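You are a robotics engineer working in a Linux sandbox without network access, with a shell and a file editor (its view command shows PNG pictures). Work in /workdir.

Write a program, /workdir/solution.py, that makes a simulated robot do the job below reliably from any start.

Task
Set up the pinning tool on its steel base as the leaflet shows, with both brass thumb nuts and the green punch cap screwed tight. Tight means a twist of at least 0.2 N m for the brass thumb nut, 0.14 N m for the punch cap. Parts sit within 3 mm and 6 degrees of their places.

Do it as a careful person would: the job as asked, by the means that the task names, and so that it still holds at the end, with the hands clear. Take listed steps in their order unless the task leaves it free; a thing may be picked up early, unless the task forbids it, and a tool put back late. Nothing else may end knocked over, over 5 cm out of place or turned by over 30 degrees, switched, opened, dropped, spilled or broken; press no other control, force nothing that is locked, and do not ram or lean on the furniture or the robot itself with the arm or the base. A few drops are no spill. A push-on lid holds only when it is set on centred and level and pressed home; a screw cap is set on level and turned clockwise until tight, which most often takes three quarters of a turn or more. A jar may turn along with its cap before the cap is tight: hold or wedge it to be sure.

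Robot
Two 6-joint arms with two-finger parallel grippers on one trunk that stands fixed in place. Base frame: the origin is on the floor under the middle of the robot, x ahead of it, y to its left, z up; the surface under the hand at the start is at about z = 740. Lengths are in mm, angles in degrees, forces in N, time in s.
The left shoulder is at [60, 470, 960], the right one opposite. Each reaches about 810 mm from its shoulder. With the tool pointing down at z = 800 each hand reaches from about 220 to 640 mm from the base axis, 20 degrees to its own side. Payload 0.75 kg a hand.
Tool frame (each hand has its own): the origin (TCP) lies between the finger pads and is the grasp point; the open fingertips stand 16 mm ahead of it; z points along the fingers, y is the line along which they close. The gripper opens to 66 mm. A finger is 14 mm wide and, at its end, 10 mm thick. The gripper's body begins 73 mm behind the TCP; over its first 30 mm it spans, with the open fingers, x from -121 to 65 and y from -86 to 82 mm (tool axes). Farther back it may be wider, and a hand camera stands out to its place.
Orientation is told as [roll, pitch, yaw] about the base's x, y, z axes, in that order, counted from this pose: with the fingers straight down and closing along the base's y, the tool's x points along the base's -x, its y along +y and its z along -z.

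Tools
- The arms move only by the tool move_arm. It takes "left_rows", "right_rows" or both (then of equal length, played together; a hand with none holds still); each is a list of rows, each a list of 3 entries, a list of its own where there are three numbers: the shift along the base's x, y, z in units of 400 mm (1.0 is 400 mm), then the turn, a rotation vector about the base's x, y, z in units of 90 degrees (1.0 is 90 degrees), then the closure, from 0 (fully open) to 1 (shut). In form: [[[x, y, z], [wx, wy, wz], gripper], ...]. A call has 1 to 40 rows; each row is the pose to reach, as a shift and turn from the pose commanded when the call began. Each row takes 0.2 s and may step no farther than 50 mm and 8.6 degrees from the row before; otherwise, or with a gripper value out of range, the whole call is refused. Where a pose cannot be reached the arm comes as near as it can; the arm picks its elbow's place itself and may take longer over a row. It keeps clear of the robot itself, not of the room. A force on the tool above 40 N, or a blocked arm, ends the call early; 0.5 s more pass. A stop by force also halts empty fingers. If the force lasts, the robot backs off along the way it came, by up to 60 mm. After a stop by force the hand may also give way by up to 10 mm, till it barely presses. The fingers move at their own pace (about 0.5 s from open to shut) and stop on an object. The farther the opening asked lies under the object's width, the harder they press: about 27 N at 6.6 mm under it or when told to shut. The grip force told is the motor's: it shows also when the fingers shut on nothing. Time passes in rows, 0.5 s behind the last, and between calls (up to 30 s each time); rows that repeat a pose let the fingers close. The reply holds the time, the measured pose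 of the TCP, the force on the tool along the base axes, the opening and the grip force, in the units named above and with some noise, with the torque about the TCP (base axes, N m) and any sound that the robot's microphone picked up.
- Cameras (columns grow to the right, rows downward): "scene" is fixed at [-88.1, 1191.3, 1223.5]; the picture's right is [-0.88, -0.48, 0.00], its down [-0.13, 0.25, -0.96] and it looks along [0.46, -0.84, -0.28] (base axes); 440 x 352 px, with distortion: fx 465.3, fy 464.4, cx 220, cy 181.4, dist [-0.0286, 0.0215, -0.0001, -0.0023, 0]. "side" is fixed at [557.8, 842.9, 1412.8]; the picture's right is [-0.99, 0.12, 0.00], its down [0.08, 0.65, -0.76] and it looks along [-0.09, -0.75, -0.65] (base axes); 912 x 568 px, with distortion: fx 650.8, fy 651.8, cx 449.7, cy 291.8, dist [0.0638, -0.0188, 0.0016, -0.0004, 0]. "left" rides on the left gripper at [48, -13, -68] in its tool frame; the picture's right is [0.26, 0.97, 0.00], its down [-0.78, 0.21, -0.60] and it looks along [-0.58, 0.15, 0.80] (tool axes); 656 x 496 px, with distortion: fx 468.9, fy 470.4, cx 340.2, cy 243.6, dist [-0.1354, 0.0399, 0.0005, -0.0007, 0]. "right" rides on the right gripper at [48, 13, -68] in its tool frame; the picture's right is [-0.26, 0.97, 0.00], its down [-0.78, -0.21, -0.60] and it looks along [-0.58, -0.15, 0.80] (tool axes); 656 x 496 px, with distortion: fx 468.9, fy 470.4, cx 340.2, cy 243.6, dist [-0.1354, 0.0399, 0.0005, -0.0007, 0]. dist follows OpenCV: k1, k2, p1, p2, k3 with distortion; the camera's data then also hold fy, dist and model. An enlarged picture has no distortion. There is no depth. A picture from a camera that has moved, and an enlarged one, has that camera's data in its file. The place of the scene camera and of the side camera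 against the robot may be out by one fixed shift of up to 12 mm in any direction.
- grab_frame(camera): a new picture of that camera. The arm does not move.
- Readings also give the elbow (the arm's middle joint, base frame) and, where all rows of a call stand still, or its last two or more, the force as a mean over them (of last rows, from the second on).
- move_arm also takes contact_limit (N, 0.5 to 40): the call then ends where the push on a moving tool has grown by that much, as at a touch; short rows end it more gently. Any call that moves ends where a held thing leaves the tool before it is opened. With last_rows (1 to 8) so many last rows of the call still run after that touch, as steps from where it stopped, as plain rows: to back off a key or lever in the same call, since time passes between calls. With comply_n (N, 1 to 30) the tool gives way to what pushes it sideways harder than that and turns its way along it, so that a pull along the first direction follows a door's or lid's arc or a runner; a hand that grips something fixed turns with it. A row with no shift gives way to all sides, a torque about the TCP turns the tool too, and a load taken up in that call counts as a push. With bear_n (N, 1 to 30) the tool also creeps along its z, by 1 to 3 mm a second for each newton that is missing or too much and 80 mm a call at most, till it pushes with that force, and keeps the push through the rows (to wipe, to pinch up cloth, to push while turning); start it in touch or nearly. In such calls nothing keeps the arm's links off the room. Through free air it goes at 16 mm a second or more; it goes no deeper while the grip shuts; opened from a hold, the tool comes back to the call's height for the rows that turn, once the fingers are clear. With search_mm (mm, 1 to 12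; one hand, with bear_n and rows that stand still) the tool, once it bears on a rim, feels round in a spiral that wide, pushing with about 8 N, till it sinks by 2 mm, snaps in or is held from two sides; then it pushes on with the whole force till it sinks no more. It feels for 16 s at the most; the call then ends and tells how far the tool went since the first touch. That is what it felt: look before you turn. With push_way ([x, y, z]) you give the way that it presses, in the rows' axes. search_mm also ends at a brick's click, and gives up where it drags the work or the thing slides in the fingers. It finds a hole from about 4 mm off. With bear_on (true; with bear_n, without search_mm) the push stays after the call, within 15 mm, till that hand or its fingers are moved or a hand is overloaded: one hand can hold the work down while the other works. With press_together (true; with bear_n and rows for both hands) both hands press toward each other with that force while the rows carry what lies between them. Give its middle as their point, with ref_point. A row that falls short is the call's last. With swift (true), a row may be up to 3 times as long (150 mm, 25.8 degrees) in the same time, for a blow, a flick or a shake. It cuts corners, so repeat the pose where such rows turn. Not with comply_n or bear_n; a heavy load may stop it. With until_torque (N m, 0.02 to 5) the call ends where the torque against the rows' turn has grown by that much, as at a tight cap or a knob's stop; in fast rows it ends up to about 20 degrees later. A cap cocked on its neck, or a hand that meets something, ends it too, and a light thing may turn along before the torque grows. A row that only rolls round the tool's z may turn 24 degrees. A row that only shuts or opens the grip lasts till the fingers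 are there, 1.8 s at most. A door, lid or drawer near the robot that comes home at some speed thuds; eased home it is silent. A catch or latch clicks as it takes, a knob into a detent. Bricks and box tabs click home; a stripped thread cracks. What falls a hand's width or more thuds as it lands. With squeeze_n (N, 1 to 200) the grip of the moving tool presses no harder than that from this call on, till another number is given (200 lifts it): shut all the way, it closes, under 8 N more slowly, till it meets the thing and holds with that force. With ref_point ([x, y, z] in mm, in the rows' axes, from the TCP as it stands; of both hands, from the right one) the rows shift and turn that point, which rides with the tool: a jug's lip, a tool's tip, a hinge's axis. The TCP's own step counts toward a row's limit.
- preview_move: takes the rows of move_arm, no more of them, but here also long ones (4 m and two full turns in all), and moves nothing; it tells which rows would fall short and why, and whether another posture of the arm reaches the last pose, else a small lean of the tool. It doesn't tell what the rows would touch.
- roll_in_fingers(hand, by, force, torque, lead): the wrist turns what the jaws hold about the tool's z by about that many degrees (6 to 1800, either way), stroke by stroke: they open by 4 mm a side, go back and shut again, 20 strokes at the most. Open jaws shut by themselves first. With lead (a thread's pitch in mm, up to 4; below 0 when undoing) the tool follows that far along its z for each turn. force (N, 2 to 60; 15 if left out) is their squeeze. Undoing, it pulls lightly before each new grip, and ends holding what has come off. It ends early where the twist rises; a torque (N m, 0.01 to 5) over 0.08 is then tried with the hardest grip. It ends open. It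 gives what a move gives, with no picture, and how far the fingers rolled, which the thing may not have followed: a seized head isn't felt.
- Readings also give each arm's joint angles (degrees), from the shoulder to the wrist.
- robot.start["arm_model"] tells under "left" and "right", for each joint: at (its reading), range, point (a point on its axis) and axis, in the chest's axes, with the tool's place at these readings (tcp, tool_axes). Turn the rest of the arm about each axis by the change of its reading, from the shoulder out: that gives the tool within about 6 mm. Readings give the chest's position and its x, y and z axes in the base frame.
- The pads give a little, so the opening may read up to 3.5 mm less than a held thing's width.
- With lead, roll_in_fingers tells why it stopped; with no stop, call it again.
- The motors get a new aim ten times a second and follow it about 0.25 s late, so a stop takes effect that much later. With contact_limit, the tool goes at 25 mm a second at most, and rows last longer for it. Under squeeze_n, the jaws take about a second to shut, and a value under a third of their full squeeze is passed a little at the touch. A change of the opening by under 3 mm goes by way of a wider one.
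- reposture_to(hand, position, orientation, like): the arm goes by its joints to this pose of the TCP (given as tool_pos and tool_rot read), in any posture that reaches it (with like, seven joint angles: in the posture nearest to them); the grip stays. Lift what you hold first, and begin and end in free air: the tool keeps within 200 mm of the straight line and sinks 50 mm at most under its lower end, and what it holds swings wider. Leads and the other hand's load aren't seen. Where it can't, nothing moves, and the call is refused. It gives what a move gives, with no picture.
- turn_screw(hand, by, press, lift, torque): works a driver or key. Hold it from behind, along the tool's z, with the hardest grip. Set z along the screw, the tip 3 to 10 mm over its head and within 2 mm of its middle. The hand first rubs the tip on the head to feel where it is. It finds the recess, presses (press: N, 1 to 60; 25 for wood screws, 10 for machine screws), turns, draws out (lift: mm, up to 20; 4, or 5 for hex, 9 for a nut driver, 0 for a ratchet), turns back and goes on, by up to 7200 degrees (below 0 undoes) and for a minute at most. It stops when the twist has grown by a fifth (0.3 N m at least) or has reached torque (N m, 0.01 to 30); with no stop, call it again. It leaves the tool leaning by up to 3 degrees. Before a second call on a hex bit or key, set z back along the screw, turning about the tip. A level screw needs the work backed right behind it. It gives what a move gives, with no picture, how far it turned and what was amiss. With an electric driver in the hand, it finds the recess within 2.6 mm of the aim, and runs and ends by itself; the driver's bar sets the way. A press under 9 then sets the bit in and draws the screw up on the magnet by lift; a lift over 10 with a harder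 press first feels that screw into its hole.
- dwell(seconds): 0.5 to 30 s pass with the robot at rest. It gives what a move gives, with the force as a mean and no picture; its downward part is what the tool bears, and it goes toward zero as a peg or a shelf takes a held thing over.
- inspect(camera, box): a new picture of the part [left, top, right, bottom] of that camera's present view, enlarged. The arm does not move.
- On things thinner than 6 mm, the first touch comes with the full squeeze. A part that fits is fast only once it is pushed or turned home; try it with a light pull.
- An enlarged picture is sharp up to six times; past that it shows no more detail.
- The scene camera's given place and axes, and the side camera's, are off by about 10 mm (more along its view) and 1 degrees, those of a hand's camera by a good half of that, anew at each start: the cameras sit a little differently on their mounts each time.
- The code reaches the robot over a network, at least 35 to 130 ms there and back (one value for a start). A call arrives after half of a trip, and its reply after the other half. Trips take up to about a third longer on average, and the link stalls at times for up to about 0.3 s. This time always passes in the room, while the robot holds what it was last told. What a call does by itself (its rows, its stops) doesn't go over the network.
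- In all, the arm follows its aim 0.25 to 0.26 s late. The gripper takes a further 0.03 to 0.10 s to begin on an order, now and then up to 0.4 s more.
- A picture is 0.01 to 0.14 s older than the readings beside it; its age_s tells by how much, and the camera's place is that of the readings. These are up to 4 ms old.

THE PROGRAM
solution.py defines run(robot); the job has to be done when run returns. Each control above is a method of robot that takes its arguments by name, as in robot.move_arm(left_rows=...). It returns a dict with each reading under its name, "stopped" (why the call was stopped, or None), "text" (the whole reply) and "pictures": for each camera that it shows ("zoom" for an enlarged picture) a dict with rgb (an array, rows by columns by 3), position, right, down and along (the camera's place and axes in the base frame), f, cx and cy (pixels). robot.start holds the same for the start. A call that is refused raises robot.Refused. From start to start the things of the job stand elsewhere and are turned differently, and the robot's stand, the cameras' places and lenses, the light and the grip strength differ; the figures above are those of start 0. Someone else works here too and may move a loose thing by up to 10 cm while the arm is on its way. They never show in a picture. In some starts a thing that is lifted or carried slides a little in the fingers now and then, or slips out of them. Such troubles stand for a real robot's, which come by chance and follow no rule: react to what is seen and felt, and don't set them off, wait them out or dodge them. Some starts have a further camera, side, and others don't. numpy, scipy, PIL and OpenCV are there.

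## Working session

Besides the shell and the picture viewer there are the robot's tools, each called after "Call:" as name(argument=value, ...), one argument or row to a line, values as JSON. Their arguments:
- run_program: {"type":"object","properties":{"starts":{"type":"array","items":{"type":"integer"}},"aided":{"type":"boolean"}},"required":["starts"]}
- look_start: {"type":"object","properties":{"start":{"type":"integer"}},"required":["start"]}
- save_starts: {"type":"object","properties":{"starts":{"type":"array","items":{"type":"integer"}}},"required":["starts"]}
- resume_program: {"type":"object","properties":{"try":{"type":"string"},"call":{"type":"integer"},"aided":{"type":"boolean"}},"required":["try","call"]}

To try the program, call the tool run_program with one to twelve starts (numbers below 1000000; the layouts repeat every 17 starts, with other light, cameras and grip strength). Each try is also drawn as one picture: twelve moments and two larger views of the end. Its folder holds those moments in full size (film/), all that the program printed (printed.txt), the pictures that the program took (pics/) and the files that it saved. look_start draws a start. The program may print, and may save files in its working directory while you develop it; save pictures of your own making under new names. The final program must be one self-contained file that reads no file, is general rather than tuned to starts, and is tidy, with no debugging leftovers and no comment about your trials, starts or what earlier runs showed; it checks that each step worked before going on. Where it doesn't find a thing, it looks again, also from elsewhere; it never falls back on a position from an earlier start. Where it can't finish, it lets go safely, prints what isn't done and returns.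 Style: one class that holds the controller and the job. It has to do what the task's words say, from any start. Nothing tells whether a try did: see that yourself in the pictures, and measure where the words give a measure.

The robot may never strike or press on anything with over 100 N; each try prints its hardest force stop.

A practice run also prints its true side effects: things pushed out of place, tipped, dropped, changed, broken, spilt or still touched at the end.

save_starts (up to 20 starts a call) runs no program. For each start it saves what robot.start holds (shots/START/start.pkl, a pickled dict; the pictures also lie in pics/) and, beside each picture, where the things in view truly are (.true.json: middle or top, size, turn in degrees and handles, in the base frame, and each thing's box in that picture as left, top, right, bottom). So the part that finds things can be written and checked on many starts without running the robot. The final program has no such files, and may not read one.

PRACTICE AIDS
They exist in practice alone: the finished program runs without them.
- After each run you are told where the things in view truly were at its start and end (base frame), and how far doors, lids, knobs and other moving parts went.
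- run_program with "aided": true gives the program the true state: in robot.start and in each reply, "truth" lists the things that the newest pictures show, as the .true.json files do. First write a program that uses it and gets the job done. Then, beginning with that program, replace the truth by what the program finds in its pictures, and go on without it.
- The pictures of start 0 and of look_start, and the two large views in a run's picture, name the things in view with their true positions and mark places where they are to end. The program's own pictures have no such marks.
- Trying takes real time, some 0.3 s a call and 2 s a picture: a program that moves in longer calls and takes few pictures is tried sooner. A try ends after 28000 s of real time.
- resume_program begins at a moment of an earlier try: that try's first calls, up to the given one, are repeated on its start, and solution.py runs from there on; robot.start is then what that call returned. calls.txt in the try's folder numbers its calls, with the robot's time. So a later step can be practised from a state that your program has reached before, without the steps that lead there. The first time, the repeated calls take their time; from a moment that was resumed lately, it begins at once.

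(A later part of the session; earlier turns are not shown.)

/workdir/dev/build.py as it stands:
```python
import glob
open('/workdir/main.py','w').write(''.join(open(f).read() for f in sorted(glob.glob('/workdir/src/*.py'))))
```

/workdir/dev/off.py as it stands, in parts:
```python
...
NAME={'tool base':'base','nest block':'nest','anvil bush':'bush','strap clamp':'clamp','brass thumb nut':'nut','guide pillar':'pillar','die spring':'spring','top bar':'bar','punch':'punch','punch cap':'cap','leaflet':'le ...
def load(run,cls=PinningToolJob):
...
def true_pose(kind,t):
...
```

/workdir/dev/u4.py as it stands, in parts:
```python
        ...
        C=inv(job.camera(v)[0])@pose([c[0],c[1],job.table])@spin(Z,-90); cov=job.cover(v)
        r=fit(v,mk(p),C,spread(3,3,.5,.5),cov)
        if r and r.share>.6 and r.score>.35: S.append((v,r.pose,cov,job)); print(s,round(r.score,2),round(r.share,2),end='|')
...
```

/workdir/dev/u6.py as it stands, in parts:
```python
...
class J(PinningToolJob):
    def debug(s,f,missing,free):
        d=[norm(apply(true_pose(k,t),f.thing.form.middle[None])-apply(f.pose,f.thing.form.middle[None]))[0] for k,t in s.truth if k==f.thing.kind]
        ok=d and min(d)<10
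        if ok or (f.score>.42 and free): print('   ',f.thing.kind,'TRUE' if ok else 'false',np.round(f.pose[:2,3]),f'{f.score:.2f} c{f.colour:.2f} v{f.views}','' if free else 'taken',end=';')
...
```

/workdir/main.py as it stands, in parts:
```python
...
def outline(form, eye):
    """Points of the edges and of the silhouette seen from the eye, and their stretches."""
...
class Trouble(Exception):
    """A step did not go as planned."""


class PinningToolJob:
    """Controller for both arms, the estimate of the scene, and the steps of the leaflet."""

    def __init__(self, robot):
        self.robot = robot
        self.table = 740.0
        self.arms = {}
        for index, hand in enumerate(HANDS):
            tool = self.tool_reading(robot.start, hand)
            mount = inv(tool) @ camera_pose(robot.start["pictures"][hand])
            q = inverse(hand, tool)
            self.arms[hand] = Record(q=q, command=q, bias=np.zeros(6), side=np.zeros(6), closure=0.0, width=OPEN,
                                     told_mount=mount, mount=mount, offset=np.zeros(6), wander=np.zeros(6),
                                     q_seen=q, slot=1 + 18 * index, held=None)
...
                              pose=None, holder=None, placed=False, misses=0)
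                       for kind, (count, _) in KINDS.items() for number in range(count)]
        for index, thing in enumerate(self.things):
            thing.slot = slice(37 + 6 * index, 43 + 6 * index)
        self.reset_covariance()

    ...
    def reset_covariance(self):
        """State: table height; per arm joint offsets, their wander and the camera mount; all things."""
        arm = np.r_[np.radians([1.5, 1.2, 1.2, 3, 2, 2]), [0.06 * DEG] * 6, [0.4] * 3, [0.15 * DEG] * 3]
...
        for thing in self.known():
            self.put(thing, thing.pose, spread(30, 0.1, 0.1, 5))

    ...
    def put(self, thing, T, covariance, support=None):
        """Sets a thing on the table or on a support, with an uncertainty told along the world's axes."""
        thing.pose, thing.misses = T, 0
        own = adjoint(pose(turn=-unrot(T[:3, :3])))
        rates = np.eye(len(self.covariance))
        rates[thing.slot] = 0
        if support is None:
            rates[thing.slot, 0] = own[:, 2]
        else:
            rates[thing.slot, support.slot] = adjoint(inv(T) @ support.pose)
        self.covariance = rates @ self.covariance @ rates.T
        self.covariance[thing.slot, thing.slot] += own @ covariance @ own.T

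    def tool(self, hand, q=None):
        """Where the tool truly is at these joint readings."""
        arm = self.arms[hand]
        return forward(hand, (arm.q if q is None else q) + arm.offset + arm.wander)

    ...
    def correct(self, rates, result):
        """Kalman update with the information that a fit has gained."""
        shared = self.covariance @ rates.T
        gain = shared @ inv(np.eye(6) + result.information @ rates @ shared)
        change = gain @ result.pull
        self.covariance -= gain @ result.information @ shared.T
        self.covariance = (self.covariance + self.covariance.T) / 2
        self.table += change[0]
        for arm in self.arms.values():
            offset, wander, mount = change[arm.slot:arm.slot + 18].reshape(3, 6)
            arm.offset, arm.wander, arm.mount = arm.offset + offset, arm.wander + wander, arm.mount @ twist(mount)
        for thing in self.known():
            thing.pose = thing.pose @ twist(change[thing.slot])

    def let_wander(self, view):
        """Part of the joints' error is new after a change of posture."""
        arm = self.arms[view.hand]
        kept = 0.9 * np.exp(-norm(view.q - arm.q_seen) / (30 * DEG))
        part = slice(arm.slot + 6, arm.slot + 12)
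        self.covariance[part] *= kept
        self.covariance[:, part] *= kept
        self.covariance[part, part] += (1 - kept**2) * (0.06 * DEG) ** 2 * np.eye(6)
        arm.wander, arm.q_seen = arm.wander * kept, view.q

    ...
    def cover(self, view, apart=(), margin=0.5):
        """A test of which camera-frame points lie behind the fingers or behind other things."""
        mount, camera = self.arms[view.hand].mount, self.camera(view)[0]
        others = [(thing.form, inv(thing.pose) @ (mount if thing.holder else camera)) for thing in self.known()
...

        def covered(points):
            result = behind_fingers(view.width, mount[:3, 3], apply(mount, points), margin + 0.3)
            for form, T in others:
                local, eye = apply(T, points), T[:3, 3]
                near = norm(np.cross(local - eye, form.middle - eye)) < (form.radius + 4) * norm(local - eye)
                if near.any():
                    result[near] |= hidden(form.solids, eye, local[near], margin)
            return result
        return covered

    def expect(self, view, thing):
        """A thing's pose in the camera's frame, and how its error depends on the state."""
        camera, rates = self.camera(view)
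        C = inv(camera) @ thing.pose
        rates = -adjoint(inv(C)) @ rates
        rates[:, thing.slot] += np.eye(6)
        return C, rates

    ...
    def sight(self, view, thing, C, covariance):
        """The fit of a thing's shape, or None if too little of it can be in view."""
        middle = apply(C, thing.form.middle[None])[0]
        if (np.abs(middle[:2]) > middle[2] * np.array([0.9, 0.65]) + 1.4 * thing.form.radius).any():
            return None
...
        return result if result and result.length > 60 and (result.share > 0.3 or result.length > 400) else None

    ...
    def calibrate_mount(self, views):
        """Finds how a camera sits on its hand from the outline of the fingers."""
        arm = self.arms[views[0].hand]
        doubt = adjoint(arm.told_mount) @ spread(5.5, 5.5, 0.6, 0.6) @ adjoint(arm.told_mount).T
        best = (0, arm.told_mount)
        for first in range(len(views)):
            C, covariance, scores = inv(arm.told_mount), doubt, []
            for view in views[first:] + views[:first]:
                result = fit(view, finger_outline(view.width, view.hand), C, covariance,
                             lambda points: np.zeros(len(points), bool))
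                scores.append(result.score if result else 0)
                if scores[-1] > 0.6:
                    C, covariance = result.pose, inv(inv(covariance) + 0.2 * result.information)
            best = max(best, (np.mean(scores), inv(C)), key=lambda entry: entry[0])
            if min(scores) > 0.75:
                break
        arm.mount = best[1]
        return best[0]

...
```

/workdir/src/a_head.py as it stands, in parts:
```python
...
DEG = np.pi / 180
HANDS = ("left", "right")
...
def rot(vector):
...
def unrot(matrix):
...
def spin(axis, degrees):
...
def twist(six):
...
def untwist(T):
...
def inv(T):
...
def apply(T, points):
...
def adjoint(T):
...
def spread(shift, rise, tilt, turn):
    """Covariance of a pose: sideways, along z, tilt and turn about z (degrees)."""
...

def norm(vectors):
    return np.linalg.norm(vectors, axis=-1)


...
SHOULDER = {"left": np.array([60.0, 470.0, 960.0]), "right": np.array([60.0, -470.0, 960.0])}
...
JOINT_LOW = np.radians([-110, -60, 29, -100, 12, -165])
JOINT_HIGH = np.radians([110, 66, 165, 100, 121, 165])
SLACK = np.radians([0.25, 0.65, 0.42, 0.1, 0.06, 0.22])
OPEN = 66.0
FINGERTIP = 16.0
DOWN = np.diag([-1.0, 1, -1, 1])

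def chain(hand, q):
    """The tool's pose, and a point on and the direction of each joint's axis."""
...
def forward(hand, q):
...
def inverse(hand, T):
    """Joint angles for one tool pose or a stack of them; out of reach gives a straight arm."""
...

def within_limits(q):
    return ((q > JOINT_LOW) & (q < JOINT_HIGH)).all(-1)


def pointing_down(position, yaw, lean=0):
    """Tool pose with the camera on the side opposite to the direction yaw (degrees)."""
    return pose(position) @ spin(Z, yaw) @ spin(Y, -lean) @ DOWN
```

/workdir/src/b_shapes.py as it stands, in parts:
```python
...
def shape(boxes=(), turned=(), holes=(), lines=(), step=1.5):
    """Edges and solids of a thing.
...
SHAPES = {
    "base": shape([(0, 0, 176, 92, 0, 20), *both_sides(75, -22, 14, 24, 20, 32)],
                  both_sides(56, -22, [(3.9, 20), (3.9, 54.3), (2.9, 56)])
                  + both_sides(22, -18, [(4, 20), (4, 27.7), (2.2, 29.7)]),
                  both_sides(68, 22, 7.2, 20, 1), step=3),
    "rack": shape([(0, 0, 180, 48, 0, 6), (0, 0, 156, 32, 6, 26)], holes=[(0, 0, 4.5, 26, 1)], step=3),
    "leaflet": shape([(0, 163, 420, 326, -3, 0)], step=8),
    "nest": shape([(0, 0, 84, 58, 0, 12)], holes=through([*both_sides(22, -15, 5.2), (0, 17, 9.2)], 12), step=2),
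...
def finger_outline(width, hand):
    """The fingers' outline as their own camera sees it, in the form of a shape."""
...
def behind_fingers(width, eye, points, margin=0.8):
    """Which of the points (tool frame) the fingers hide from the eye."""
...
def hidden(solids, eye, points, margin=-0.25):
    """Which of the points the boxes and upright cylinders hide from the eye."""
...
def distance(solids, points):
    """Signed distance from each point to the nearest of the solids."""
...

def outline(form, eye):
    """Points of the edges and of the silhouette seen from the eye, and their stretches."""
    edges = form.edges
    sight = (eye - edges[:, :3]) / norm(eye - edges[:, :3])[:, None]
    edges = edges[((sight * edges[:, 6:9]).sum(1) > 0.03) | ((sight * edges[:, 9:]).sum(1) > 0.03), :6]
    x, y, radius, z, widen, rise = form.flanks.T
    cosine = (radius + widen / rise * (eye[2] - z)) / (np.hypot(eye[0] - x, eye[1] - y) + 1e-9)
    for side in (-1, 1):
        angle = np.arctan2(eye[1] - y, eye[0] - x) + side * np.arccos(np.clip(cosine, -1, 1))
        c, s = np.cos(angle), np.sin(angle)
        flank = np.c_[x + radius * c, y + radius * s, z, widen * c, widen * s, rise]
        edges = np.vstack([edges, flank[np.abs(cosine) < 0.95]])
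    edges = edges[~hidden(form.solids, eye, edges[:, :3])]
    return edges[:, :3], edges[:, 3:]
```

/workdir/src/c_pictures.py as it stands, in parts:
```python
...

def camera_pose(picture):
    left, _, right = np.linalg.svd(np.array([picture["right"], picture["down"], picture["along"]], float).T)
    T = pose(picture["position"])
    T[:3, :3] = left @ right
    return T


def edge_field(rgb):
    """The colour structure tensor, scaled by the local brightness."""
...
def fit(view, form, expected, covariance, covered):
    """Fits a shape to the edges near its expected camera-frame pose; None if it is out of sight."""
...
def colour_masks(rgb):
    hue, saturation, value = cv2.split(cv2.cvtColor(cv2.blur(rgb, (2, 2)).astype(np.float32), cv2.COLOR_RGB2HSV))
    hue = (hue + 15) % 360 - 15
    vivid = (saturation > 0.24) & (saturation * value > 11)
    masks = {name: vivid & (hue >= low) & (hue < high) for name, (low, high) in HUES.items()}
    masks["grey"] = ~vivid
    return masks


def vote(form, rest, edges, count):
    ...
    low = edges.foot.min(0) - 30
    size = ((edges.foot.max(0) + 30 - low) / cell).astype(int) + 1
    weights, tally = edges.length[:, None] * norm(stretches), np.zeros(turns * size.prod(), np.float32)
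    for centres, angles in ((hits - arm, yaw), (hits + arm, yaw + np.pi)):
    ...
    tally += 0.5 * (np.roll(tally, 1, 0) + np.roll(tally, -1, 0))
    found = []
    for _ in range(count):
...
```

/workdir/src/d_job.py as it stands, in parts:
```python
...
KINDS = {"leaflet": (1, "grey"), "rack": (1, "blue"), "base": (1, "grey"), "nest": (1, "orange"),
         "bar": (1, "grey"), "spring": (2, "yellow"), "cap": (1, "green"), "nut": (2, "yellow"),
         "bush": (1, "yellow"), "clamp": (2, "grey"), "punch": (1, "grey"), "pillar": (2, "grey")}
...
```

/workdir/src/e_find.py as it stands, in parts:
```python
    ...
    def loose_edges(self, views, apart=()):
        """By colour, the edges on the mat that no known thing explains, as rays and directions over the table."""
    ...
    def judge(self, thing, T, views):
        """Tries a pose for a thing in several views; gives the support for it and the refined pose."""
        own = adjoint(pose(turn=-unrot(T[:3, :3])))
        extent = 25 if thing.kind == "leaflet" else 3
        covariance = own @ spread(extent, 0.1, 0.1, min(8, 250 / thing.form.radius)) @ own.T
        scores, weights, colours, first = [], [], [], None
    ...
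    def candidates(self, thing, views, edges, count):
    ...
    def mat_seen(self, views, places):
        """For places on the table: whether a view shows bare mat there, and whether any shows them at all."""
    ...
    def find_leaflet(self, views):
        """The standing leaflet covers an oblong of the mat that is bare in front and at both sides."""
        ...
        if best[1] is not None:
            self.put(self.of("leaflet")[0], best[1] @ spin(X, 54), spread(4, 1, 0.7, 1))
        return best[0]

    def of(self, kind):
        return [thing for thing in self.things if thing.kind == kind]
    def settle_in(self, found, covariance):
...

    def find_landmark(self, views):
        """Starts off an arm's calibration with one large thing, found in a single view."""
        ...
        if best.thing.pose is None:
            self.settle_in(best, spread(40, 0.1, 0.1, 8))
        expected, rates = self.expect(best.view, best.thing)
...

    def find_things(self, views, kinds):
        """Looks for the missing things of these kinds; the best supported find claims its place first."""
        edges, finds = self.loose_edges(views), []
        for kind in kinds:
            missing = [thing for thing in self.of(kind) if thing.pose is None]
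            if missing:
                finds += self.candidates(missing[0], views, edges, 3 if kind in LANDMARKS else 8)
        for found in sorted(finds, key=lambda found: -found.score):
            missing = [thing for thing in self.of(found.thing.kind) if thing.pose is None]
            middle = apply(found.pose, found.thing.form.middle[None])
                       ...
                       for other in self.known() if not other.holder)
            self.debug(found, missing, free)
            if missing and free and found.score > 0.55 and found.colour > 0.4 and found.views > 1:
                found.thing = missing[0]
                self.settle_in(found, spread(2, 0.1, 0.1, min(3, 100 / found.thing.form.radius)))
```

View /workdir/v/a.png

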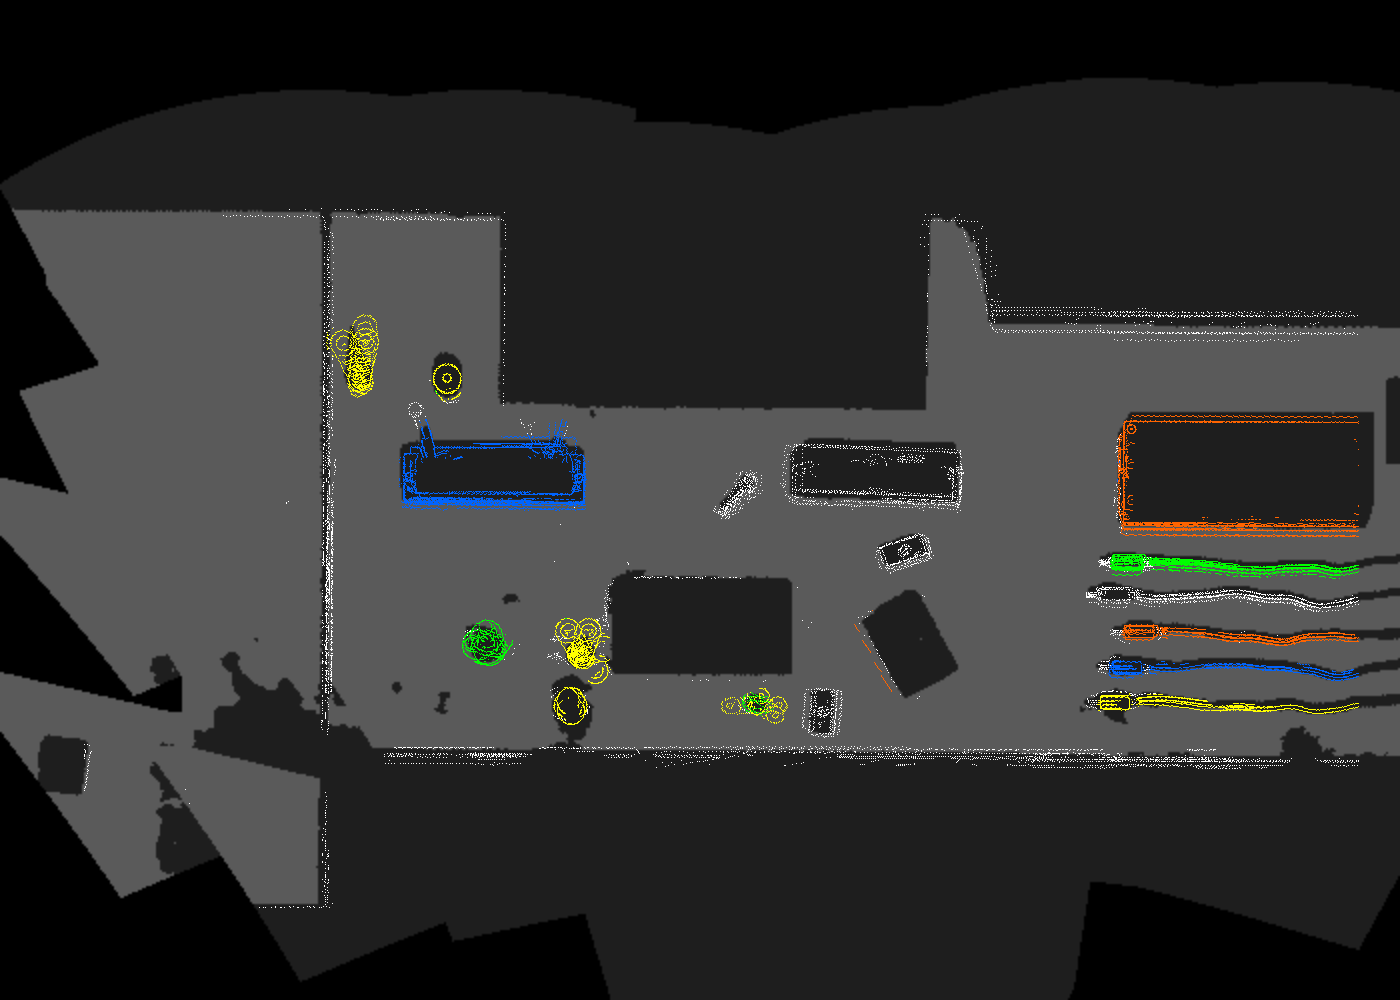

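```bash
cd /workdir && python3 - <<'E'
s=open('src/c_pictures.py').read()
a=s.index('    weights, tally = edges.length'); b=s.index('    found = []')
s=s[:a]+'''    outward = (points[:, :2] - points[:, :2].mean(0)) / np.ptp(points[:, :2], axis=0)
    sides = np.round(np.arctan2(outward[:, 1], outward[:, 0]) * 2 / np.pi) % 4
    centres, angles = np.stack([hits - arm, hits + arm]), np.stack([yaw, yaw + np.pi])
    index = np.clip(np.round((centres - low) / cell).astype(int), 0, size - 1)
    flat = (np.round(angles / (2 * np.pi) * turns).astype(int) % turns * size[0] + index[..., 0]) * size[1]
    flat, tally = flat + index[..., 1], 0
    # The four sides of the shape are counted apart, so that one long line cannot outvote a whole outline.
    for side in (sides == number for number in np.unique(sides)):
        weights = np.broadcast_to(edges.length[:, None] / side.sum(), flat[..., side].shape)
        votes = np.bincount(flat[..., side].ravel(), weights.ravel(), turns * size.prod()).astype(np.float32)
        votes = np.array([cv2.GaussianBlur(layer, (3, 3), 0) for layer in votes.reshape(turns, *size)])
        tally = tally + np.sqrt(np.sqrt(2 * votes + np.roll(votes, 1, 0) + np.roll(votes, -1, 0)))
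'''+s[b:]
s=s.replace('''    masks["grey"] = ~vivid
''','''    masks["grey"], masks["brass"] = ~vivid, vivid & (hue > 15) & (hue < 140)
''')
open('src/c_pictures.py','w').write(s)
s=open('src/d_job.py').read()
s=s.replace('"nut": (2, "yellow")','"nut": (2, "brass")').replace('"bush": (1, "yellow")','"bush": (1, "brass")')
open('src/d_job.py','w').write(s)
E
python3 dev/build.py; sed -i 's/if k==f.thing.kind\]/if k==f.thing.kind] if f.thing.kind!="rack" else [0]/' dev/u6.py
(python3 dev/u6.py runs/009_start{0,3,4,7} > /tmp/a.txt 2>&1 & python3 dev/u6.py runs/009_start{12,14,16} > /tmp/b.txt 2>&1; wait; cat /tmp/a.txt /tmp/b.txt | sed 's/    / /g' | cut -c1-900)
```

```text
runs/009_start0
left 0.7335724160474922 ['base'] [ 0.74  0.43 -0.69 -3.24  1.34 -3.69] 3.2
right 0.8511490138829713 ['base', 'nest'] [-0.3  -0.12  0.1  -0.53  2.35 -1.21] 6.4
leaflet 1.9072511
 rack TRUE [622. 306.] 0.87 c0.99 v6 ; rack TRUE [622. 306.] 0.87 c0.99 v6 taken; bar TRUE [623. -77.] 0.81 c0.97 v5 ; bar TRUE [623. -77.] 0.68 c0.99 v5 taken; rack TRUE [587. 306.] 0.16 c0.20 v2 ;10.2
 spring TRUE [445. 218.] 0.95 c1.00 v5 ; spring TRUE [723. 439.] 0.94 c1.00 v3 ; spring TRUE [724. 439.] 0.94 c1.00 v3 taken; clamp TRUE [388. -24.] 0.86 c0.92 v5 ; clamp TRUE [388. -24.] 0.86 c0.92 v5 taken; clamp TRUE [387. -24.] 0.86 c0.92 v5 taken; clamp TRUE [ 548. -105.] 0.85 c0.98 v5 ; clamp TRUE [ 548. -105.] 0.85 c0.98 v5 taken; bush TRUE [395.  42.] 0.82 c0.94 v4 ; clamp TRUE [ 548. -104.] 0.78 c0.96 v5 taken; nut TRUE [715. 351.] 0.73 c0.93 v3 ; nut TRUE [394. 231.] 0.72 c0.84 v5 ; cap TRUE [453. 311.] 0.62 c0.91 v5 ; clamp TRUE [ 550. -110.] 0.58 c0.89 v5 taken; punch TRUE [585.  75.] 0.53 c0.77 v6 ; punch false [ 505. -343.] 0.43 c0.98 v6 ; punch TRUE [619.  48.] 0.32 c0.66 v2 ;19.2
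missing ['punch'] [array([ 0.75,  0.12, -0.13, -3.19,  0.98, -3.44]), array([-0.17,  0.05, -0.08, -0.61,  2.45, -1.05])] 740.0488546161002
leaflet [[790.46  75.44 873.1 ]] [[792.0, 90.0, 873.0]] rack None base [-4.5 -3.7] nest [-5.8 -3.6] bar [-5.5 -4.9] spring 1 [-3.6 -3.6] spring 2 [-3.  -4.8] cap [-3.3 -3.4] nut 1 [-4.4 -5.2] nut 2 [-3.5 -3.8] bush [-4.7 -3.6] clamp 1 [-5.3 -3.6] clamp 2 [-5.7 -3.8] pillar 1 [-3.8 -4.9] pillar 2 [-3.5 -4.6] 21.5
runs/009_start3
left 0.8584845662552981 ['nest'] [ 0.25  0.26  0.28 -0.75  1.05 -0.12] 2.4
right 0.8373632747133323 ['nest'] [-0.21 -0.02 -0.34 -0.12  2.32 -1.49] 4.4
leaflet 1.9434594
 base TRUE [403.  81.] 0.80 c0.97 v4 ; rack TRUE [469. 306.] 0.79 c0.96 v6 ; rack TRUE [469. 306.] 0.79 c0.96 v6 taken; bar TRUE [ 462. -193.] 0.79 c0.96 v6 ; bar TRUE [ 462. -193.] 0.65 c0.98 v6 taken; bar TRUE [ 466. -194.] 0.62 c0.92 v6 taken; rack TRUE [468. 280.] 0.61 c0.87 v6 taken; base TRUE [404.  80.] 0.46 c0.96 v5 taken;9.7
 spring TRUE [405. 280.] 0.95 c0.94 v4 ; spring TRUE [270. 128.] 0.94 c1.00 v4 ; clamp TRUE [276.  -7.] 0.85 c0.92 v4 ; clamp TRUE [276.  -7.] 0.85 c0.92 v4 taken; clamp TRUE [428. -81.] 0.84 c0.92 v4 ; clamp TRUE [428. -81.] 0.84 c0.92 v4 taken; clamp TRUE [428. -81.] 0.84 c0.92 v4 taken; clamp TRUE [427. -81.] 0.82 c0.91 v4 taken; punch TRUE [314. 380.] 0.82 c0.90 v3 ; clamp TRUE [427. -82.] 0.81 c0.91 v4 taken; bush TRUE [432. 433.] 0.79 c0.96 v2 ; spring TRUE [405. 281.] 0.77 c0.95 v4 taken; cap TRUE [627. 402.] 0.75 c0.99 v4 ; cap TRUE [627. 403.] 0.75 c0.99 v4 taken; cap TRUE [627. 402.] 0.75 c0.99 v4 taken; nut TRUE [333. 208.] 0.72 c0.83 v3 ; nut TRUE [277. 268.] 0.70 c0.46 v5 ;18.3
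missing [] [array([ 0.3 , -0.33,  0.47, -0.27,  1.36,  0.54]), array([-0.16, -0.05, -0.1 , -0.01,  2.27, -1.31])] 739.862338221742
leaflet [[629.84 123.02 872.17]] [[631.0, 120.0, 873.0]] rack None base [-6.7  0.5] nest [-7.1  0.4] bar [-6.7  0. ] spring 1 [-6.6  1.5] spring 2 [-6.8  1.1] cap [-4.7  2.5] nut 1 [-7.   1.4] nut 2 [-6.2  1.7] bush [-6.5  1.7] clamp 1 [-6.7  1.2] clamp 2 [-6.7  0.4] punch [-6.9  1.3] pillar 1 [-6.5  1.4] pillar 2 [-6.5  1.3] 20.7
runs/009_start4
left 0.7916292367284582 ['rack', 'pillar 1', 'pillar 2'] [ 0.6  -0.22  0.02 -1.46  0.06  1.2 ] 3.7
right 0.863935255085696 ['rack', 'nest', 'pillar 1', 'pillar 2'] [ 0.11  0.18 -0.53 -1.03  1.03 -2.49] 5.6
leaflet 1.9459918
 bar TRUE [516.  60.] 0.75 c0.96 v6 ; bar TRUE [515.  59.] 0.74 c0.97 v6 taken; base TRUE [362.  10.] 0.74 c0.97 v6 ; bar TRUE [516.  60.] 0.62 c0.99 v6 taken; base TRUE [360.  10.] 0.43 c0.97 v6 taken;11.8
 spring TRUE [412. 426.] 0.94 c1.00 v2 ; spring TRUE [563. 257.] 0.93 c1.00 v6 ; clamp TRUE [ 611. -183.] 0.85 c0.92 v6 ; clamp TRUE [ 611. -183.] 0.84 c0.92 v6 taken; clamp TRUE [ 508. -119.] 0.83 c0.93 v5 ; clamp TRUE [ 508. -119.] 0.83 c0.93 v5 taken; bush TRUE [347. 326.] 0.74 c0.73 v3 ; cap TRUE [716. 357.] 0.72 c1.00 v3 ; cap TRUE [715. 357.] 0.72 c1.00 v3 taken; cap TRUE [715. 357.] 0.71 c1.00 v3 taken; nut TRUE [293. 196.] 0.71 c0.46 v4 ; nut TRUE [509. 177.] 0.70 c0.86 v6 ; clamp TRUE [ 509. -119.] 0.68 c0.85 v5 taken; spring TRUE [559. 259.] 0.50 c0.98 v6 taken; clamp TRUE [ 607. -173.] 0.44 c0.69 v6 taken;22.7
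missing ['punch'] [array([ 0.45, -0.16, -0.08, -1.41,  0.07,  1.16]), array([ 0.15,  0.43, -0.7 , -1.08,  1.12, -2.36])] 740.4022202665708
leaflet [[693.2  100.82 872.14]] [[694.0, 102.0, 873.0]] rack None base [ 0.7 -0.3] nest [ 0.  -0.9] bar [ 0.5 -1.4] spring 1 [ 1.  -0.8] spring 2 [ 1.1 -0.8] cap [ 2.4 -0.6] nut 1 [ 0.4 -0.4] nut 2 [ 1.3 -1.5] bush [ 0.8 -0.2] clamp 1 [-0.2 -1.9] clamp 2 [ 0.1 -1.2] pillar 1 [ 0.8 -0.6] pillar 2 [ 0.7 -0.6] 25.2
runs/009_start7
left 0.7827690207294103 ['base'] [-0.08  0.13 -0.04  1.78 -1.75 -1.4 ] 2.8
right 0.8396466068101271 ['base', 'bar'] [ 0.03  0.26 -0.43 -0.5  -0.61  1.55] 6.8
leaflet 1.9151516
 rack TRUE [630. 259.] 0.84 c0.97 v6 ; rack TRUE [630. 259.] 0.84 c0.97 v6 taken; nest TRUE [ 521. -253.] 0.81 c0.97 v6 ; nest TRUE [ 521. -253.] 0.73 c1.00 v6 taken; rack TRUE [592. 260.] 0.11 c0.07 v2 ;10.8
 spring TRUE [545. 288.] 0.94 c1.00 v6 ; spring TRUE [545. 288.] 0.94 c1.00 v6 taken; spring TRUE [553. 216.] 0.94 c0.98 v6 ; clamp TRUE [400. -73.] 0.85 c0.89 v5 ; clamp TRUE [400. -73.] 0.85 c0.89 v5 taken; clamp TRUE [ 424. -202.] 0.84 c0.93 v5 ; clamp TRUE [ 424. -202.] 0.84 c0.94 v5 taken; spring TRUE [553. 216.] 0.84 c0.98 v6 taken; bush TRUE [425. 180.] 0.77 c0.94 v4 ; cap TRUE [615.  26.] 0.76 c1.00 v4 ; nut TRUE [638. -38.] 0.73 c0.93 v5 ; clamp TRUE [400. -73.] 0.73 c0.81 v5 taken; clamp TRUE [400. -73.] 0.72 c0.81 v5 taken; nut TRUE [498. 217.] 0.70 c0.76 v5 ; clamp TRUE [ 425. -206.] 0.61 c0.84 v5 taken;21.0
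missing ['punch'] [array([-0.85,  0.27, -0.08,  1.82, -1.88, -1.64]), array([-0.02,  0.22, -0.18, -0.51, -0.87,  1.49])] 739.3321383807557
leaflet [[792.86  38.99 874.51]] [] rack None base [ 4.9 -0.7] nest [ 3.7 -1.7] bar [ 3.4 -1.5] spring 1 [ 5.4 -0.7] spring 2 [ 4.9 -0.7] cap [ 4.4 -1.4] nut 1 [ 3.3 -1.1] nut 2 [ 4.7 -0.5] bush [ 4.9 -0.9] clamp 1 [ 4.2 -0.5] clamp 2 [ 3.6 -1.2] pillar 1 [ 4.6 -1.7] pillar 2 [ 5.  -1.4] 23.9
runs/009_start12
left 0.8798686695785345 ['nest'] [-0.27 -0.05 -0.61  0.81 -0.89  0.5 ] 1.4
right 0.8871517367148138 ['nest'] [ 0.68  0.15 -0.47 -3.05  1.24 -0.07] 3.5
leaflet 1.9091263
 base TRUE [380. 270.] 0.85 c1.00 v4 ; bar TRUE [506.  -8.] 0.82 c0.97 v5 ; bar TRUE [507.  -5.] 0.81 c0.97 v6 taken; rack TRUE [533. 356.] 0.77 c0.92 v6 ; rack TRUE [533. 356.] 0.77 c0.92 v6 taken; bar TRUE [506.  -8.] 0.65 c1.00 v6 taken; base TRUE [379. 271.] 0.48 c1.00 v4 taken; rack TRUE [535. 480.] 0.16 c0.26 v2 ;8.6
 spring TRUE [451. 443.] 0.95 c1.00 v2 ; spring TRUE [415.  43.] 0.93 c0.99 v4 ; clamp TRUE [ 559. -141.] 0.86 c0.94 v5 ; clamp TRUE [ 560. -141.] 0.86 c0.94 v5 taken; clamp TRUE [ 559. -141.] 0.86 c0.94 v5 taken; clamp TRUE [ 559. -142.] 0.86 c0.94 v5 taken; clamp TRUE [ 406. -177.] 0.85 c0.94 v4 ; clamp TRUE [ 406. -177.] 0.85 c0.94 v4 taken; bush TRUE [405. 510.] 0.76 c0.97 v1 ; nut TRUE [415. -97.] 0.72 c0.96 v4 ; nut TRUE [408. 101.] 0.70 c0.96 v4 ; clamp TRUE [ 556. -142.] 0.68 c0.88 v5 taken; cap TRUE [375. 169.] 0.63 c0.95 v4 ; cap TRUE [375. 170.] 0.63 c0.95 v4 taken; cap TRUE [375. 170.] 0.63 c0.95 v4 taken; punch false [ 410. -312.] 0.43 c0.94 v3 ; punch false [ 410. -312.] 0.43 c0.96 v3 ;18.3
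missing ['bush', 'punch'] [array([-0.55, -0.15, -0.08,  0.64, -1.28,  0.62]), array([ 0.73,  0.63, -1.22, -3.31,  1.6 , -0.23])] 740.3696233582807
leaflet [[698.42 139.02 873.25]] [[695.0, 150.0, 873.0]] rack None base [ 4.5 -1.8] nest [ 2.8 -1.4] bar [ 2.7 -3.4] spring 1 [ 5.5 -2.1] spring 2 [ 2.7 -2.5] cap [ 3.3 -2.5] nut 1 [ 1.8 -3.3] nut 2 [ 3.3 -2.2] clamp 1 [ 1.1 -3.9] clamp 2 [ 0.8 -3.4] pillar 1 [ 5.  -3.2] pillar 2 [ 5.6 -2.9] 21.0
runs/009_start14
left 0.8644665880428921 ['nest'] [-0.08 -0.36 -0.07 -3.52  1.6  -4.  ] 3.2
right 0.7498979137177304 ['base', 'nest'] [ 0.64 -0.09 -0.08 -0.39 -2.32  0.13] 4.4
leaflet 1.809639
 rack TRUE [576. 215.] 0.89 c0.85 v6 ; rack TRUE [576. 215.] 0.89 c0.85 v6 taken; bar TRUE [ 590. -290.] 0.85 c0.97 v6 ; bar TRUE [ 590. -290.] 0.71 c1.00 v6 taken; rack TRUE [576. 242.] 0.63 c0.68 v6 taken;8.5
 spring TRUE [428. 291.] 0.96 c0.91 v5 ; spring TRUE [359.  99.] 0.95 c1.00 v5 ; spring TRUE [359.  99.] 0.95 c1.00 v5 taken; clamp TRUE [ 415. -225.] 0.88 c0.98 v5 ; clamp TRUE [ 414. -224.] 0.88 c0.98 v5 taken; clamp TRUE [ 415. -225.] 0.88 c0.98 v5 taken; clamp TRUE [ 341. -189.] 0.85 c0.99 v3 ; clamp TRUE [ 341. -189.] 0.85 c0.99 v3 taken; bush TRUE [495. 105.] 0.80 c0.84 v4 ; nut TRUE [601. -80.] 0.74 c0.98 v6 ; nut TRUE [600. -80.] 0.74 c0.98 v6 taken; punch TRUE [356. 182.] 0.73 c0.94 v5 ; nut TRUE [544.  76.] 0.73 c0.96 v6 ; cap TRUE [477. 186.] 0.69 c0.97 v6 ; cap TRUE [477. 186.] 0.69 c0.97 v6 taken; cap TRUE [477. 186.] 0.69 c0.97 v6 taken; cap TRUE [477. 186.] 0.69 c0.97 v6 taken; cap TRUE [477. 186.] 0.69 c0.97 v6 taken; clamp false [ 741. -300.] 0.43 c0.52 v3 ;17.6
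missing [] [array([ 2.11, -0.31,  0.32, -3.6 ,  1.04, -4.12]), array([ 0.66,  0.02, -0.2 , -0.44, -2.29, -0.09])] 740.0521023610038
leaflet [[749.47 -40.68 871.03]] [[745.0, -38.0, 873.0]] rack None base [3.7 2.7] nest [3.2 5. ] bar [7.6 5.6] spring 1 [-1.8  3.3] spring 2 [1.5 1.7] cap [0.5 3.6] nut 1 [4.4 5.3] nut 2 [1.7 4.9] bush [1.6 3.9] clamp 1 [6.5 2.9] clamp 2 [5.9 1.7] punch [0.  2.5] pillar 1 [-1.   5.2] pillar 2 [0.8 5.2] 20.2
runs/009_start16
left 0.7924585213691413 ['rack', 'pillar 1', 'pillar 2'] [-0.95 -0.06 -0.1  -0.07 -0.89  5.68] 3.0
right 0.7840311369389111 ['rack', 'nest', 'pillar 1', 'pillar 2'] [ 0.08 -0.12 -0.35  1.88  4.09 -2.97] 5.3
leaflet 1.8432832
 base false [ 517. -396.] 0.43 c0.52 v6 ;10.2
 spring TRUE [548. 109.] 0.96 c1.00 v6 ; spring TRUE [548. 109.] 0.96 c1.00 v6 taken; spring TRUE [389. 169.] 0.93 c1.00 v5 ; clamp TRUE [477. 154.] 0.84 c0.97 v6 ; clamp TRUE [ 393. -133.] 0.83 c0.92 v4 ; clamp TRUE [ 393. -133.] 0.83 c0.92 v4 taken; clamp TRUE [477. 154.] 0.83 c0.97 v6 taken; nut TRUE [446. 392.] 0.77 c0.97 v2 ; bush TRUE [531. 439.] 0.76 c0.98 v5 ; bush TRUE [531. 439.] 0.75 c0.97 v5 taken; nut TRUE [491.  38.] 0.72 c0.93 v6 ; punch TRUE [564. 192.] 0.63 c0.95 v6 ; spring TRUE [547. 108.] 0.58 c0.86 v6 taken; cap TRUE [325. 317.] 0.58 c0.85 v4 ; cap TRUE [325. 316.] 0.57 c0.86 v4 taken; cap TRUE [325. 317.] 0.57 c0.85 v4 taken; punch TRUE [564. 193.] 0.56 c0.95 v6 taken; clamp TRUE [478. 158.] 0.53 c0.91 v6 taken; clamp TRUE [ 398. -126.] 0.43 c0.76 v4 taken; punch TRUE [555. 154.] 0.33 c0.87 v2 taken;20.6
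missing ['base', 'bar'] [array([-0.69, -0.08, -0.08, -0.01, -0.87,  5.78]), array([-1.98, -0.07, -0.27,  2.01,  4.19, -3.02])] 740.4037886185249
leaflet [[689.94  67.09 876.43]] [[696.0, 78.0, 873.0]] rack None nest [-6.2 -4. ] spring 1 [ 0.1 -7.4] spring 2 [-0.3 -5.4] cap [ 1.8 -3. ] nut 1 [ 4.2 -5.5] nut 2 [-1.2 -7.7] bush [ 5.1 -6.1] clamp 1 [-0.1 -6.6] clamp 2 [-4.7 -5. ] punch [ 0.4 -7.5] pillar 1 [ 1.7 -6.7] pillar 2 [ 3.2 -6.5] 22.9
```

```bash
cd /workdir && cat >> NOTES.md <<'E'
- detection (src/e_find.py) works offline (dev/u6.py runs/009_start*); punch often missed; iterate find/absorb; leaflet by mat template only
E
cat > src/d_job.py <<'E'
# ---------------------------------------------------------------- what the parts are and where they go

KINDS = {"leaflet": (1, "grey"), "rack": (1, "blue"), "base": (1, "grey"), "nest": (1, "orange"),
         "bush": (1, "brass"), "clamp": (2, "grey"), "nut": (2, "brass"), "pillar": (2, "grey"),
         "spring": (2, "yellow"), "bar": (1, "grey"), "punch": (1, "grey"), "cap": (1, "green")}
LANDMARKS = ("base", "rack", "bar", "nest")
SMALL_PARTS = ("spring", "cap", "nut", "bush", "clamp", "punch")
UPRIGHT = np.eye(4)
RESTS = {"punch": [pose([-22, 0, 2]) @ spin(Y, 81.5)]}

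# Ways to hold a part: the point held, the closing axis (None: any across a round part), the
# width there, how far the fingertips go below that point, and a penalty.
GRIPS = {
    "nest": [((x, 0, 7), Y, 58, 5, abs(x) / 4) for x in (0, -24, 24)],
    "bush": [((0, 0, 19.5), None, 16, 5.5, 0)],
    "clamp": [((0, 0, 5.5), Y, 20, 4, 0), ((0, 0, 5.5), X, 44, 4, 1)],
    "nut": [((0, 0, 9.5), None, 27.6, 6.5, 0)],
    "pillar": [((0, 0, 62), None, 12, 14, 0)],
    "spring": [((0, 0, 29), None, 21.8, 12, 0)],
    "bar": [((0, 0, 8), Y, 44, 6, 0), ((0, -8, 20), None, 20, 4.5, 12)],
    "punch": [((0, 0, 40), None, 14.8, 6, 0)],
    "cap": [((0, 0, 14), None, 31.6, 9, 0)],
}

# The leaflet's steps: the kind of part, what it sits on, its place there, and how far above
# that place it first meets the pin or hole.
STEPS = [("nest", "base", (0, -3, 20), 9.7), ("bush", "nest", (0, 17, 0), 12),
         *[("clamp", "base", (x, -22, 32), 24) for x in (-56, 56)],
         *[("nut", "base", (x, -22, 41), 15) for x in (-56, 56)],
         *[("pillar", "base", (x, 22, 6), 14) for x in (-68, 68)],
         *[("spring", "base", (x, 22, 20), 71) for x in (-68, 68)],
         ("bar", "base", (0, 22, 60), 31), ("punch", "bar", (0, -8, -10), 34), ("cap", "bar", (0, -8, 14), 20)]
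TIGHT = {"nut": 0.2, "cap": 0.14}

# Hand poses for looking over the table: x, y toward the arm's own side, z, yaw and lean in degrees.
SURVEYS = [[(330, 560, 970, -85, 0), (570, 580, 965, -85, 0), (480, 400, 970, -5, 0), (520, 280, 955, -150, 0),
            (420, 330, 960, -85, 0), (430, 160, 965, -20, -5), (350, 120, 960, -75, 0)],
           [(330, 480, 965, 0, -10), (560, 500, 955, -20, 5), (560, 420, 955, -120, 0), (400, 560, 960, -120, 0),
            (280, 300, 965, 0, -12), (520, 200, 955, -70, 5), (280, 110, 965, -10, -12), (400, 250, 955, 80, 0)]]
PARK = (300, 540, 1020, 0, 0)


class Trouble(Exception):
    """A step did not go as planned."""


class PinningToolJob:
    """Controller for both arms, the estimate of the scene, and the steps of the leaflet."""

    def __init__(self, robot):
        self.robot = robot
        self.table = 740.0
        self.arms, self.views = {}, []
        for index, hand in enumerate(HANDS):
            tool = self.tool_reading(robot.start, hand)
            mount = inv(tool) @ camera_pose(robot.start["pictures"][hand])
            q = inverse(hand, tool)
            self.arms[hand] = Record(q=q, aim=q, command=q, q_seen=q, bias=np.zeros(6), side=np.zeros(6),
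                                     closure=0.0, width=OPEN, told_mount=mount, mount=mount, offset=np.zeros(6),
                                     wander=np.zeros(6), slot=1 + 18 * index, held=None, parked=False)
        self.things = [Record(name=f"{kind} {number + 1}" if count > 1 else kind, kind=kind, form=SHAPES[kind],
                              pose=None, holder=None, placed=False)
                       for kind, (count, _) in KINDS.items() for number in range(count)]
        for index, thing in enumerate(self.things):
            thing.slot = slice(37 + 6 * index, 43 + 6 * index)
        self.reset_covariance()

    def of(self, kind):
        return [thing for thing in self.things if thing.kind == kind]

    def known(self):
        return [thing for thing in self.things if thing.pose is not None]

    def log(self, *words):
        pass

    # ------------------------------------------------------------ the estimate

    def reset_covariance(self):
        """State: table height; per arm joint offsets, their wander and the camera mount; all things."""
        arm = np.r_[np.radians([1.5, 1.2, 1.2, 3, 2, 2]), [WANDER] * 6, [0.4] * 3, [0.15 * DEG] * 3]
        self.covariance = np.diag(np.r_[0.5, arm, arm, np.zeros(6 * len(self.things))] ** 2)
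        for thing in self.known():
            if thing.kind != "pillar":
                self.set_down(thing, thing.pose, spread(30, 0.1, 0.1, 5))

    def derive(self, thing, T, rates, covariance):
        """Gives a thing a new pose, whose error follows the state by these rates and has a part of its own."""
        change = np.eye(len(self.covariance))
        change[thing.slot] = rates
        thing.pose, self.covariance = T, change @ self.covariance @ change.T
        self.covariance[thing.slot, thing.slot] += covariance

    def set_down(self, thing, T, covariance, support=None):
        """Sets a thing on the table or on a support, with an uncertainty told along the world's axes."""
        own, rates = own_axes(T), np.zeros((6, len(self.covariance)))
        if support is None:
            rates[:, 0] = own[:, 2]
        else:
            rates[:, support.slot] = adjoint(inv(T) @ support.pose)
        self.derive(thing, T, rates, own @ covariance @ own.T)
        if thing.kind == "rack":
            for pillar, x in zip(self.of("pillar"), (-58, 58)):
                self.set_down(pillar, T @ pose([x, 0, 6]), spread(0.3, 0.2, 0.6, 1), thing)

    def tool(self, hand, q=None):
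        """Where the tool truly is at these joint readings."""
        arm = self.arms[hand]
        return forward(hand, (arm.q if q is None else q) + arm.offset + arm.wander)

    def joints_for(self, hand, T):
        """The joint readings at which the tool truly has this pose."""
        return inverse(hand, T) - self.arms[hand].offset - self.arms[hand].wander

    def place_of(self, thing):
        return self.tool(thing.holder) @ thing.pose if thing.holder else thing.pose

    def on_tool(self, hand, q, frame):
        """The pose of a frame that rides with the tool, and how its error depends on the state."""
        arm = self.arms[hand]
        tool, points, axes = chain(hand, q + arm.offset + arm.wander)
        joints = adjoint(inv(tool @ frame)) @ np.c_[np.cross(points, axes), axes].T
        rates = np.zeros((6, len(self.covariance)))
        rates[:, arm.slot:arm.slot + 12] = np.c_[joints, joints]
        return tool @ frame, rates

    def camera(self, view):
        arm = self.arms[view.hand]
        T, rates = self.on_tool(view.hand, view.q, arm.mount)
        rates[:, arm.slot + 12:arm.slot + 18] = np.eye(6)
        return T, rates

    def correct(self, rates, result):
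        """Kalman update with the information that a fit has gained."""
        shared = self.covariance @ rates.T
        gain = shared @ inv(np.eye(6) + result.information @ rates @ shared)
        change = gain @ result.pull
        self.covariance -= gain @ result.information @ shared.T
        self.covariance = (self.covariance + self.covariance.T) / 2
        self.table += change[0]
        for arm in self.arms.values():
            offset, wander, mount = change[arm.slot:arm.slot + 18].reshape(3, 6)
            arm.offset, arm.wander, arm.mount = arm.offset + offset, arm.wander + wander, arm.mount @ twist(mount)
        for thing in self.known():
            thing.pose = thing.pose @ twist(change[thing.slot])

    def let_wander(self, hand, q):
        """Part of the joints' error is new after a change of posture."""
        arm = self.arms[hand]
        kept = 0.95 * np.exp(-norm(q - arm.q_seen) / (30 * DEG))
        part = slice(arm.slot + 6, arm.slot + 12)
        self.covariance[part] *= kept
        self.covariance[:, part] *= kept
        self.covariance[part, part] += (1 - kept**2) * WANDER**2 * np.eye(6)
        arm.wander, arm.q_seen = arm.wander * kept, q

    # ------------------------------------------------------------ seeing

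    def make_view(self, hand, picture):
        arm = self.arms[hand]
        return Record(hand=hand, width=arm.width, q=inverse(hand, camera_pose(picture) @ inv(arm.told_mount)),
                      rgb=picture["rgb"], field=edge_field(picture["rgb"]), colours=colour_masks(picture["rgb"]),
                      focal=np.array([picture["f"], picture.get("fy", picture["f"])]),
                      centre=np.array([picture["cx"], picture["cy"]]), dist=picture.get("dist", np.zeros(5)))

    def take_view(self, hand):
        view = self.make_view(hand, self.robot.grab_frame(camera=hand)["pictures"][hand])
        self.arms[hand].q = view.q
        return view

    def cover(self, view, apart=(), margin=0.5):
        """A test of which camera-frame points lie behind the fingers or behind other things."""
        mount, camera = self.arms[view.hand].mount, self.camera(view)[0]
        others = [(thing.form, inv(thing.pose) @ (mount if thing.holder else camera)) for thing in self.known()
                  if thing not in apart and thing.holder in (None, view.hand)]

        def covered(points):
            result = behind_fingers(view.width, mount[:3, 3], apply(mount, points), margin + 0.3)
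            for form, T in others:
                local, eye = apply(T, points), T[:3, 3]
                near = norm(np.cross(local - eye, form.middle - eye)) < (form.radius + 4) * norm(local - eye)
                if near.any():
                    result[near] |= hidden(form.solids, eye, local[near], margin)
            return result
        return covered

    def expect(self, view, thing):
        """A thing's pose in the camera's frame, and how its error depends on the state."""
        arm = self.arms[view.hand]
        camera, rates = self.camera(view)
        if thing.holder:
            camera, rates[:, arm.slot:arm.slot + 12] = arm.mount, 0
        C = inv(camera) @ thing.pose
        rates = -adjoint(inv(C)) @ rates
        rates[:, thing.slot] += np.eye(6)
        return C, rates

    def sight(self, view, thing, C, covariance):
        """The fit of a thing's shape, or None if too little of it can be in view."""
        middle = apply(C, thing.form.middle[None])[0]
        if (np.abs(middle[:2]) > middle[2] * np.array([0.9, 0.65]) + 1.4 * thing.form.radius).any():
            return None
        result = fit(view, thing.form, C, covariance, self.cover(view, [thing]))
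        return result if result and result.length > 60 and (result.share > 0.3 or result.length > 400) else None

    def track(self, view, thing, doubts=()):
        """Refines a thing's pose in a view; a doubt (a wider spread) is taken up if the fit gains clearly by it."""
        C, rates = self.expect(view, thing)
        covariance = rates @ self.covariance @ rates.T
        best, taken = self.sight(view, thing, C, covariance), 0
        for doubt in doubts:
            result = self.sight(view, thing, C, covariance + doubt)
            if result and result.score > max(GOOD_FIT, best.score + 0.07 if best else 0):
                self.log("doubt", thing.name, best and best.score, result.score, untwist(inv(C) @ result.pose) * [1, 1, 1, 57, 57, 57])
                best, taken = result, doubt
        if best and best.score > GOOD_FIT:
            self.covariance[thing.slot, thing.slot] += taken
            self.correct(rates, best)
        return best

    def absorb(self, view, doubts=None):
        """Refines the estimate with every known thing in the view; gives the fits by name."""
        self.let_wander(view.hand, view.q)
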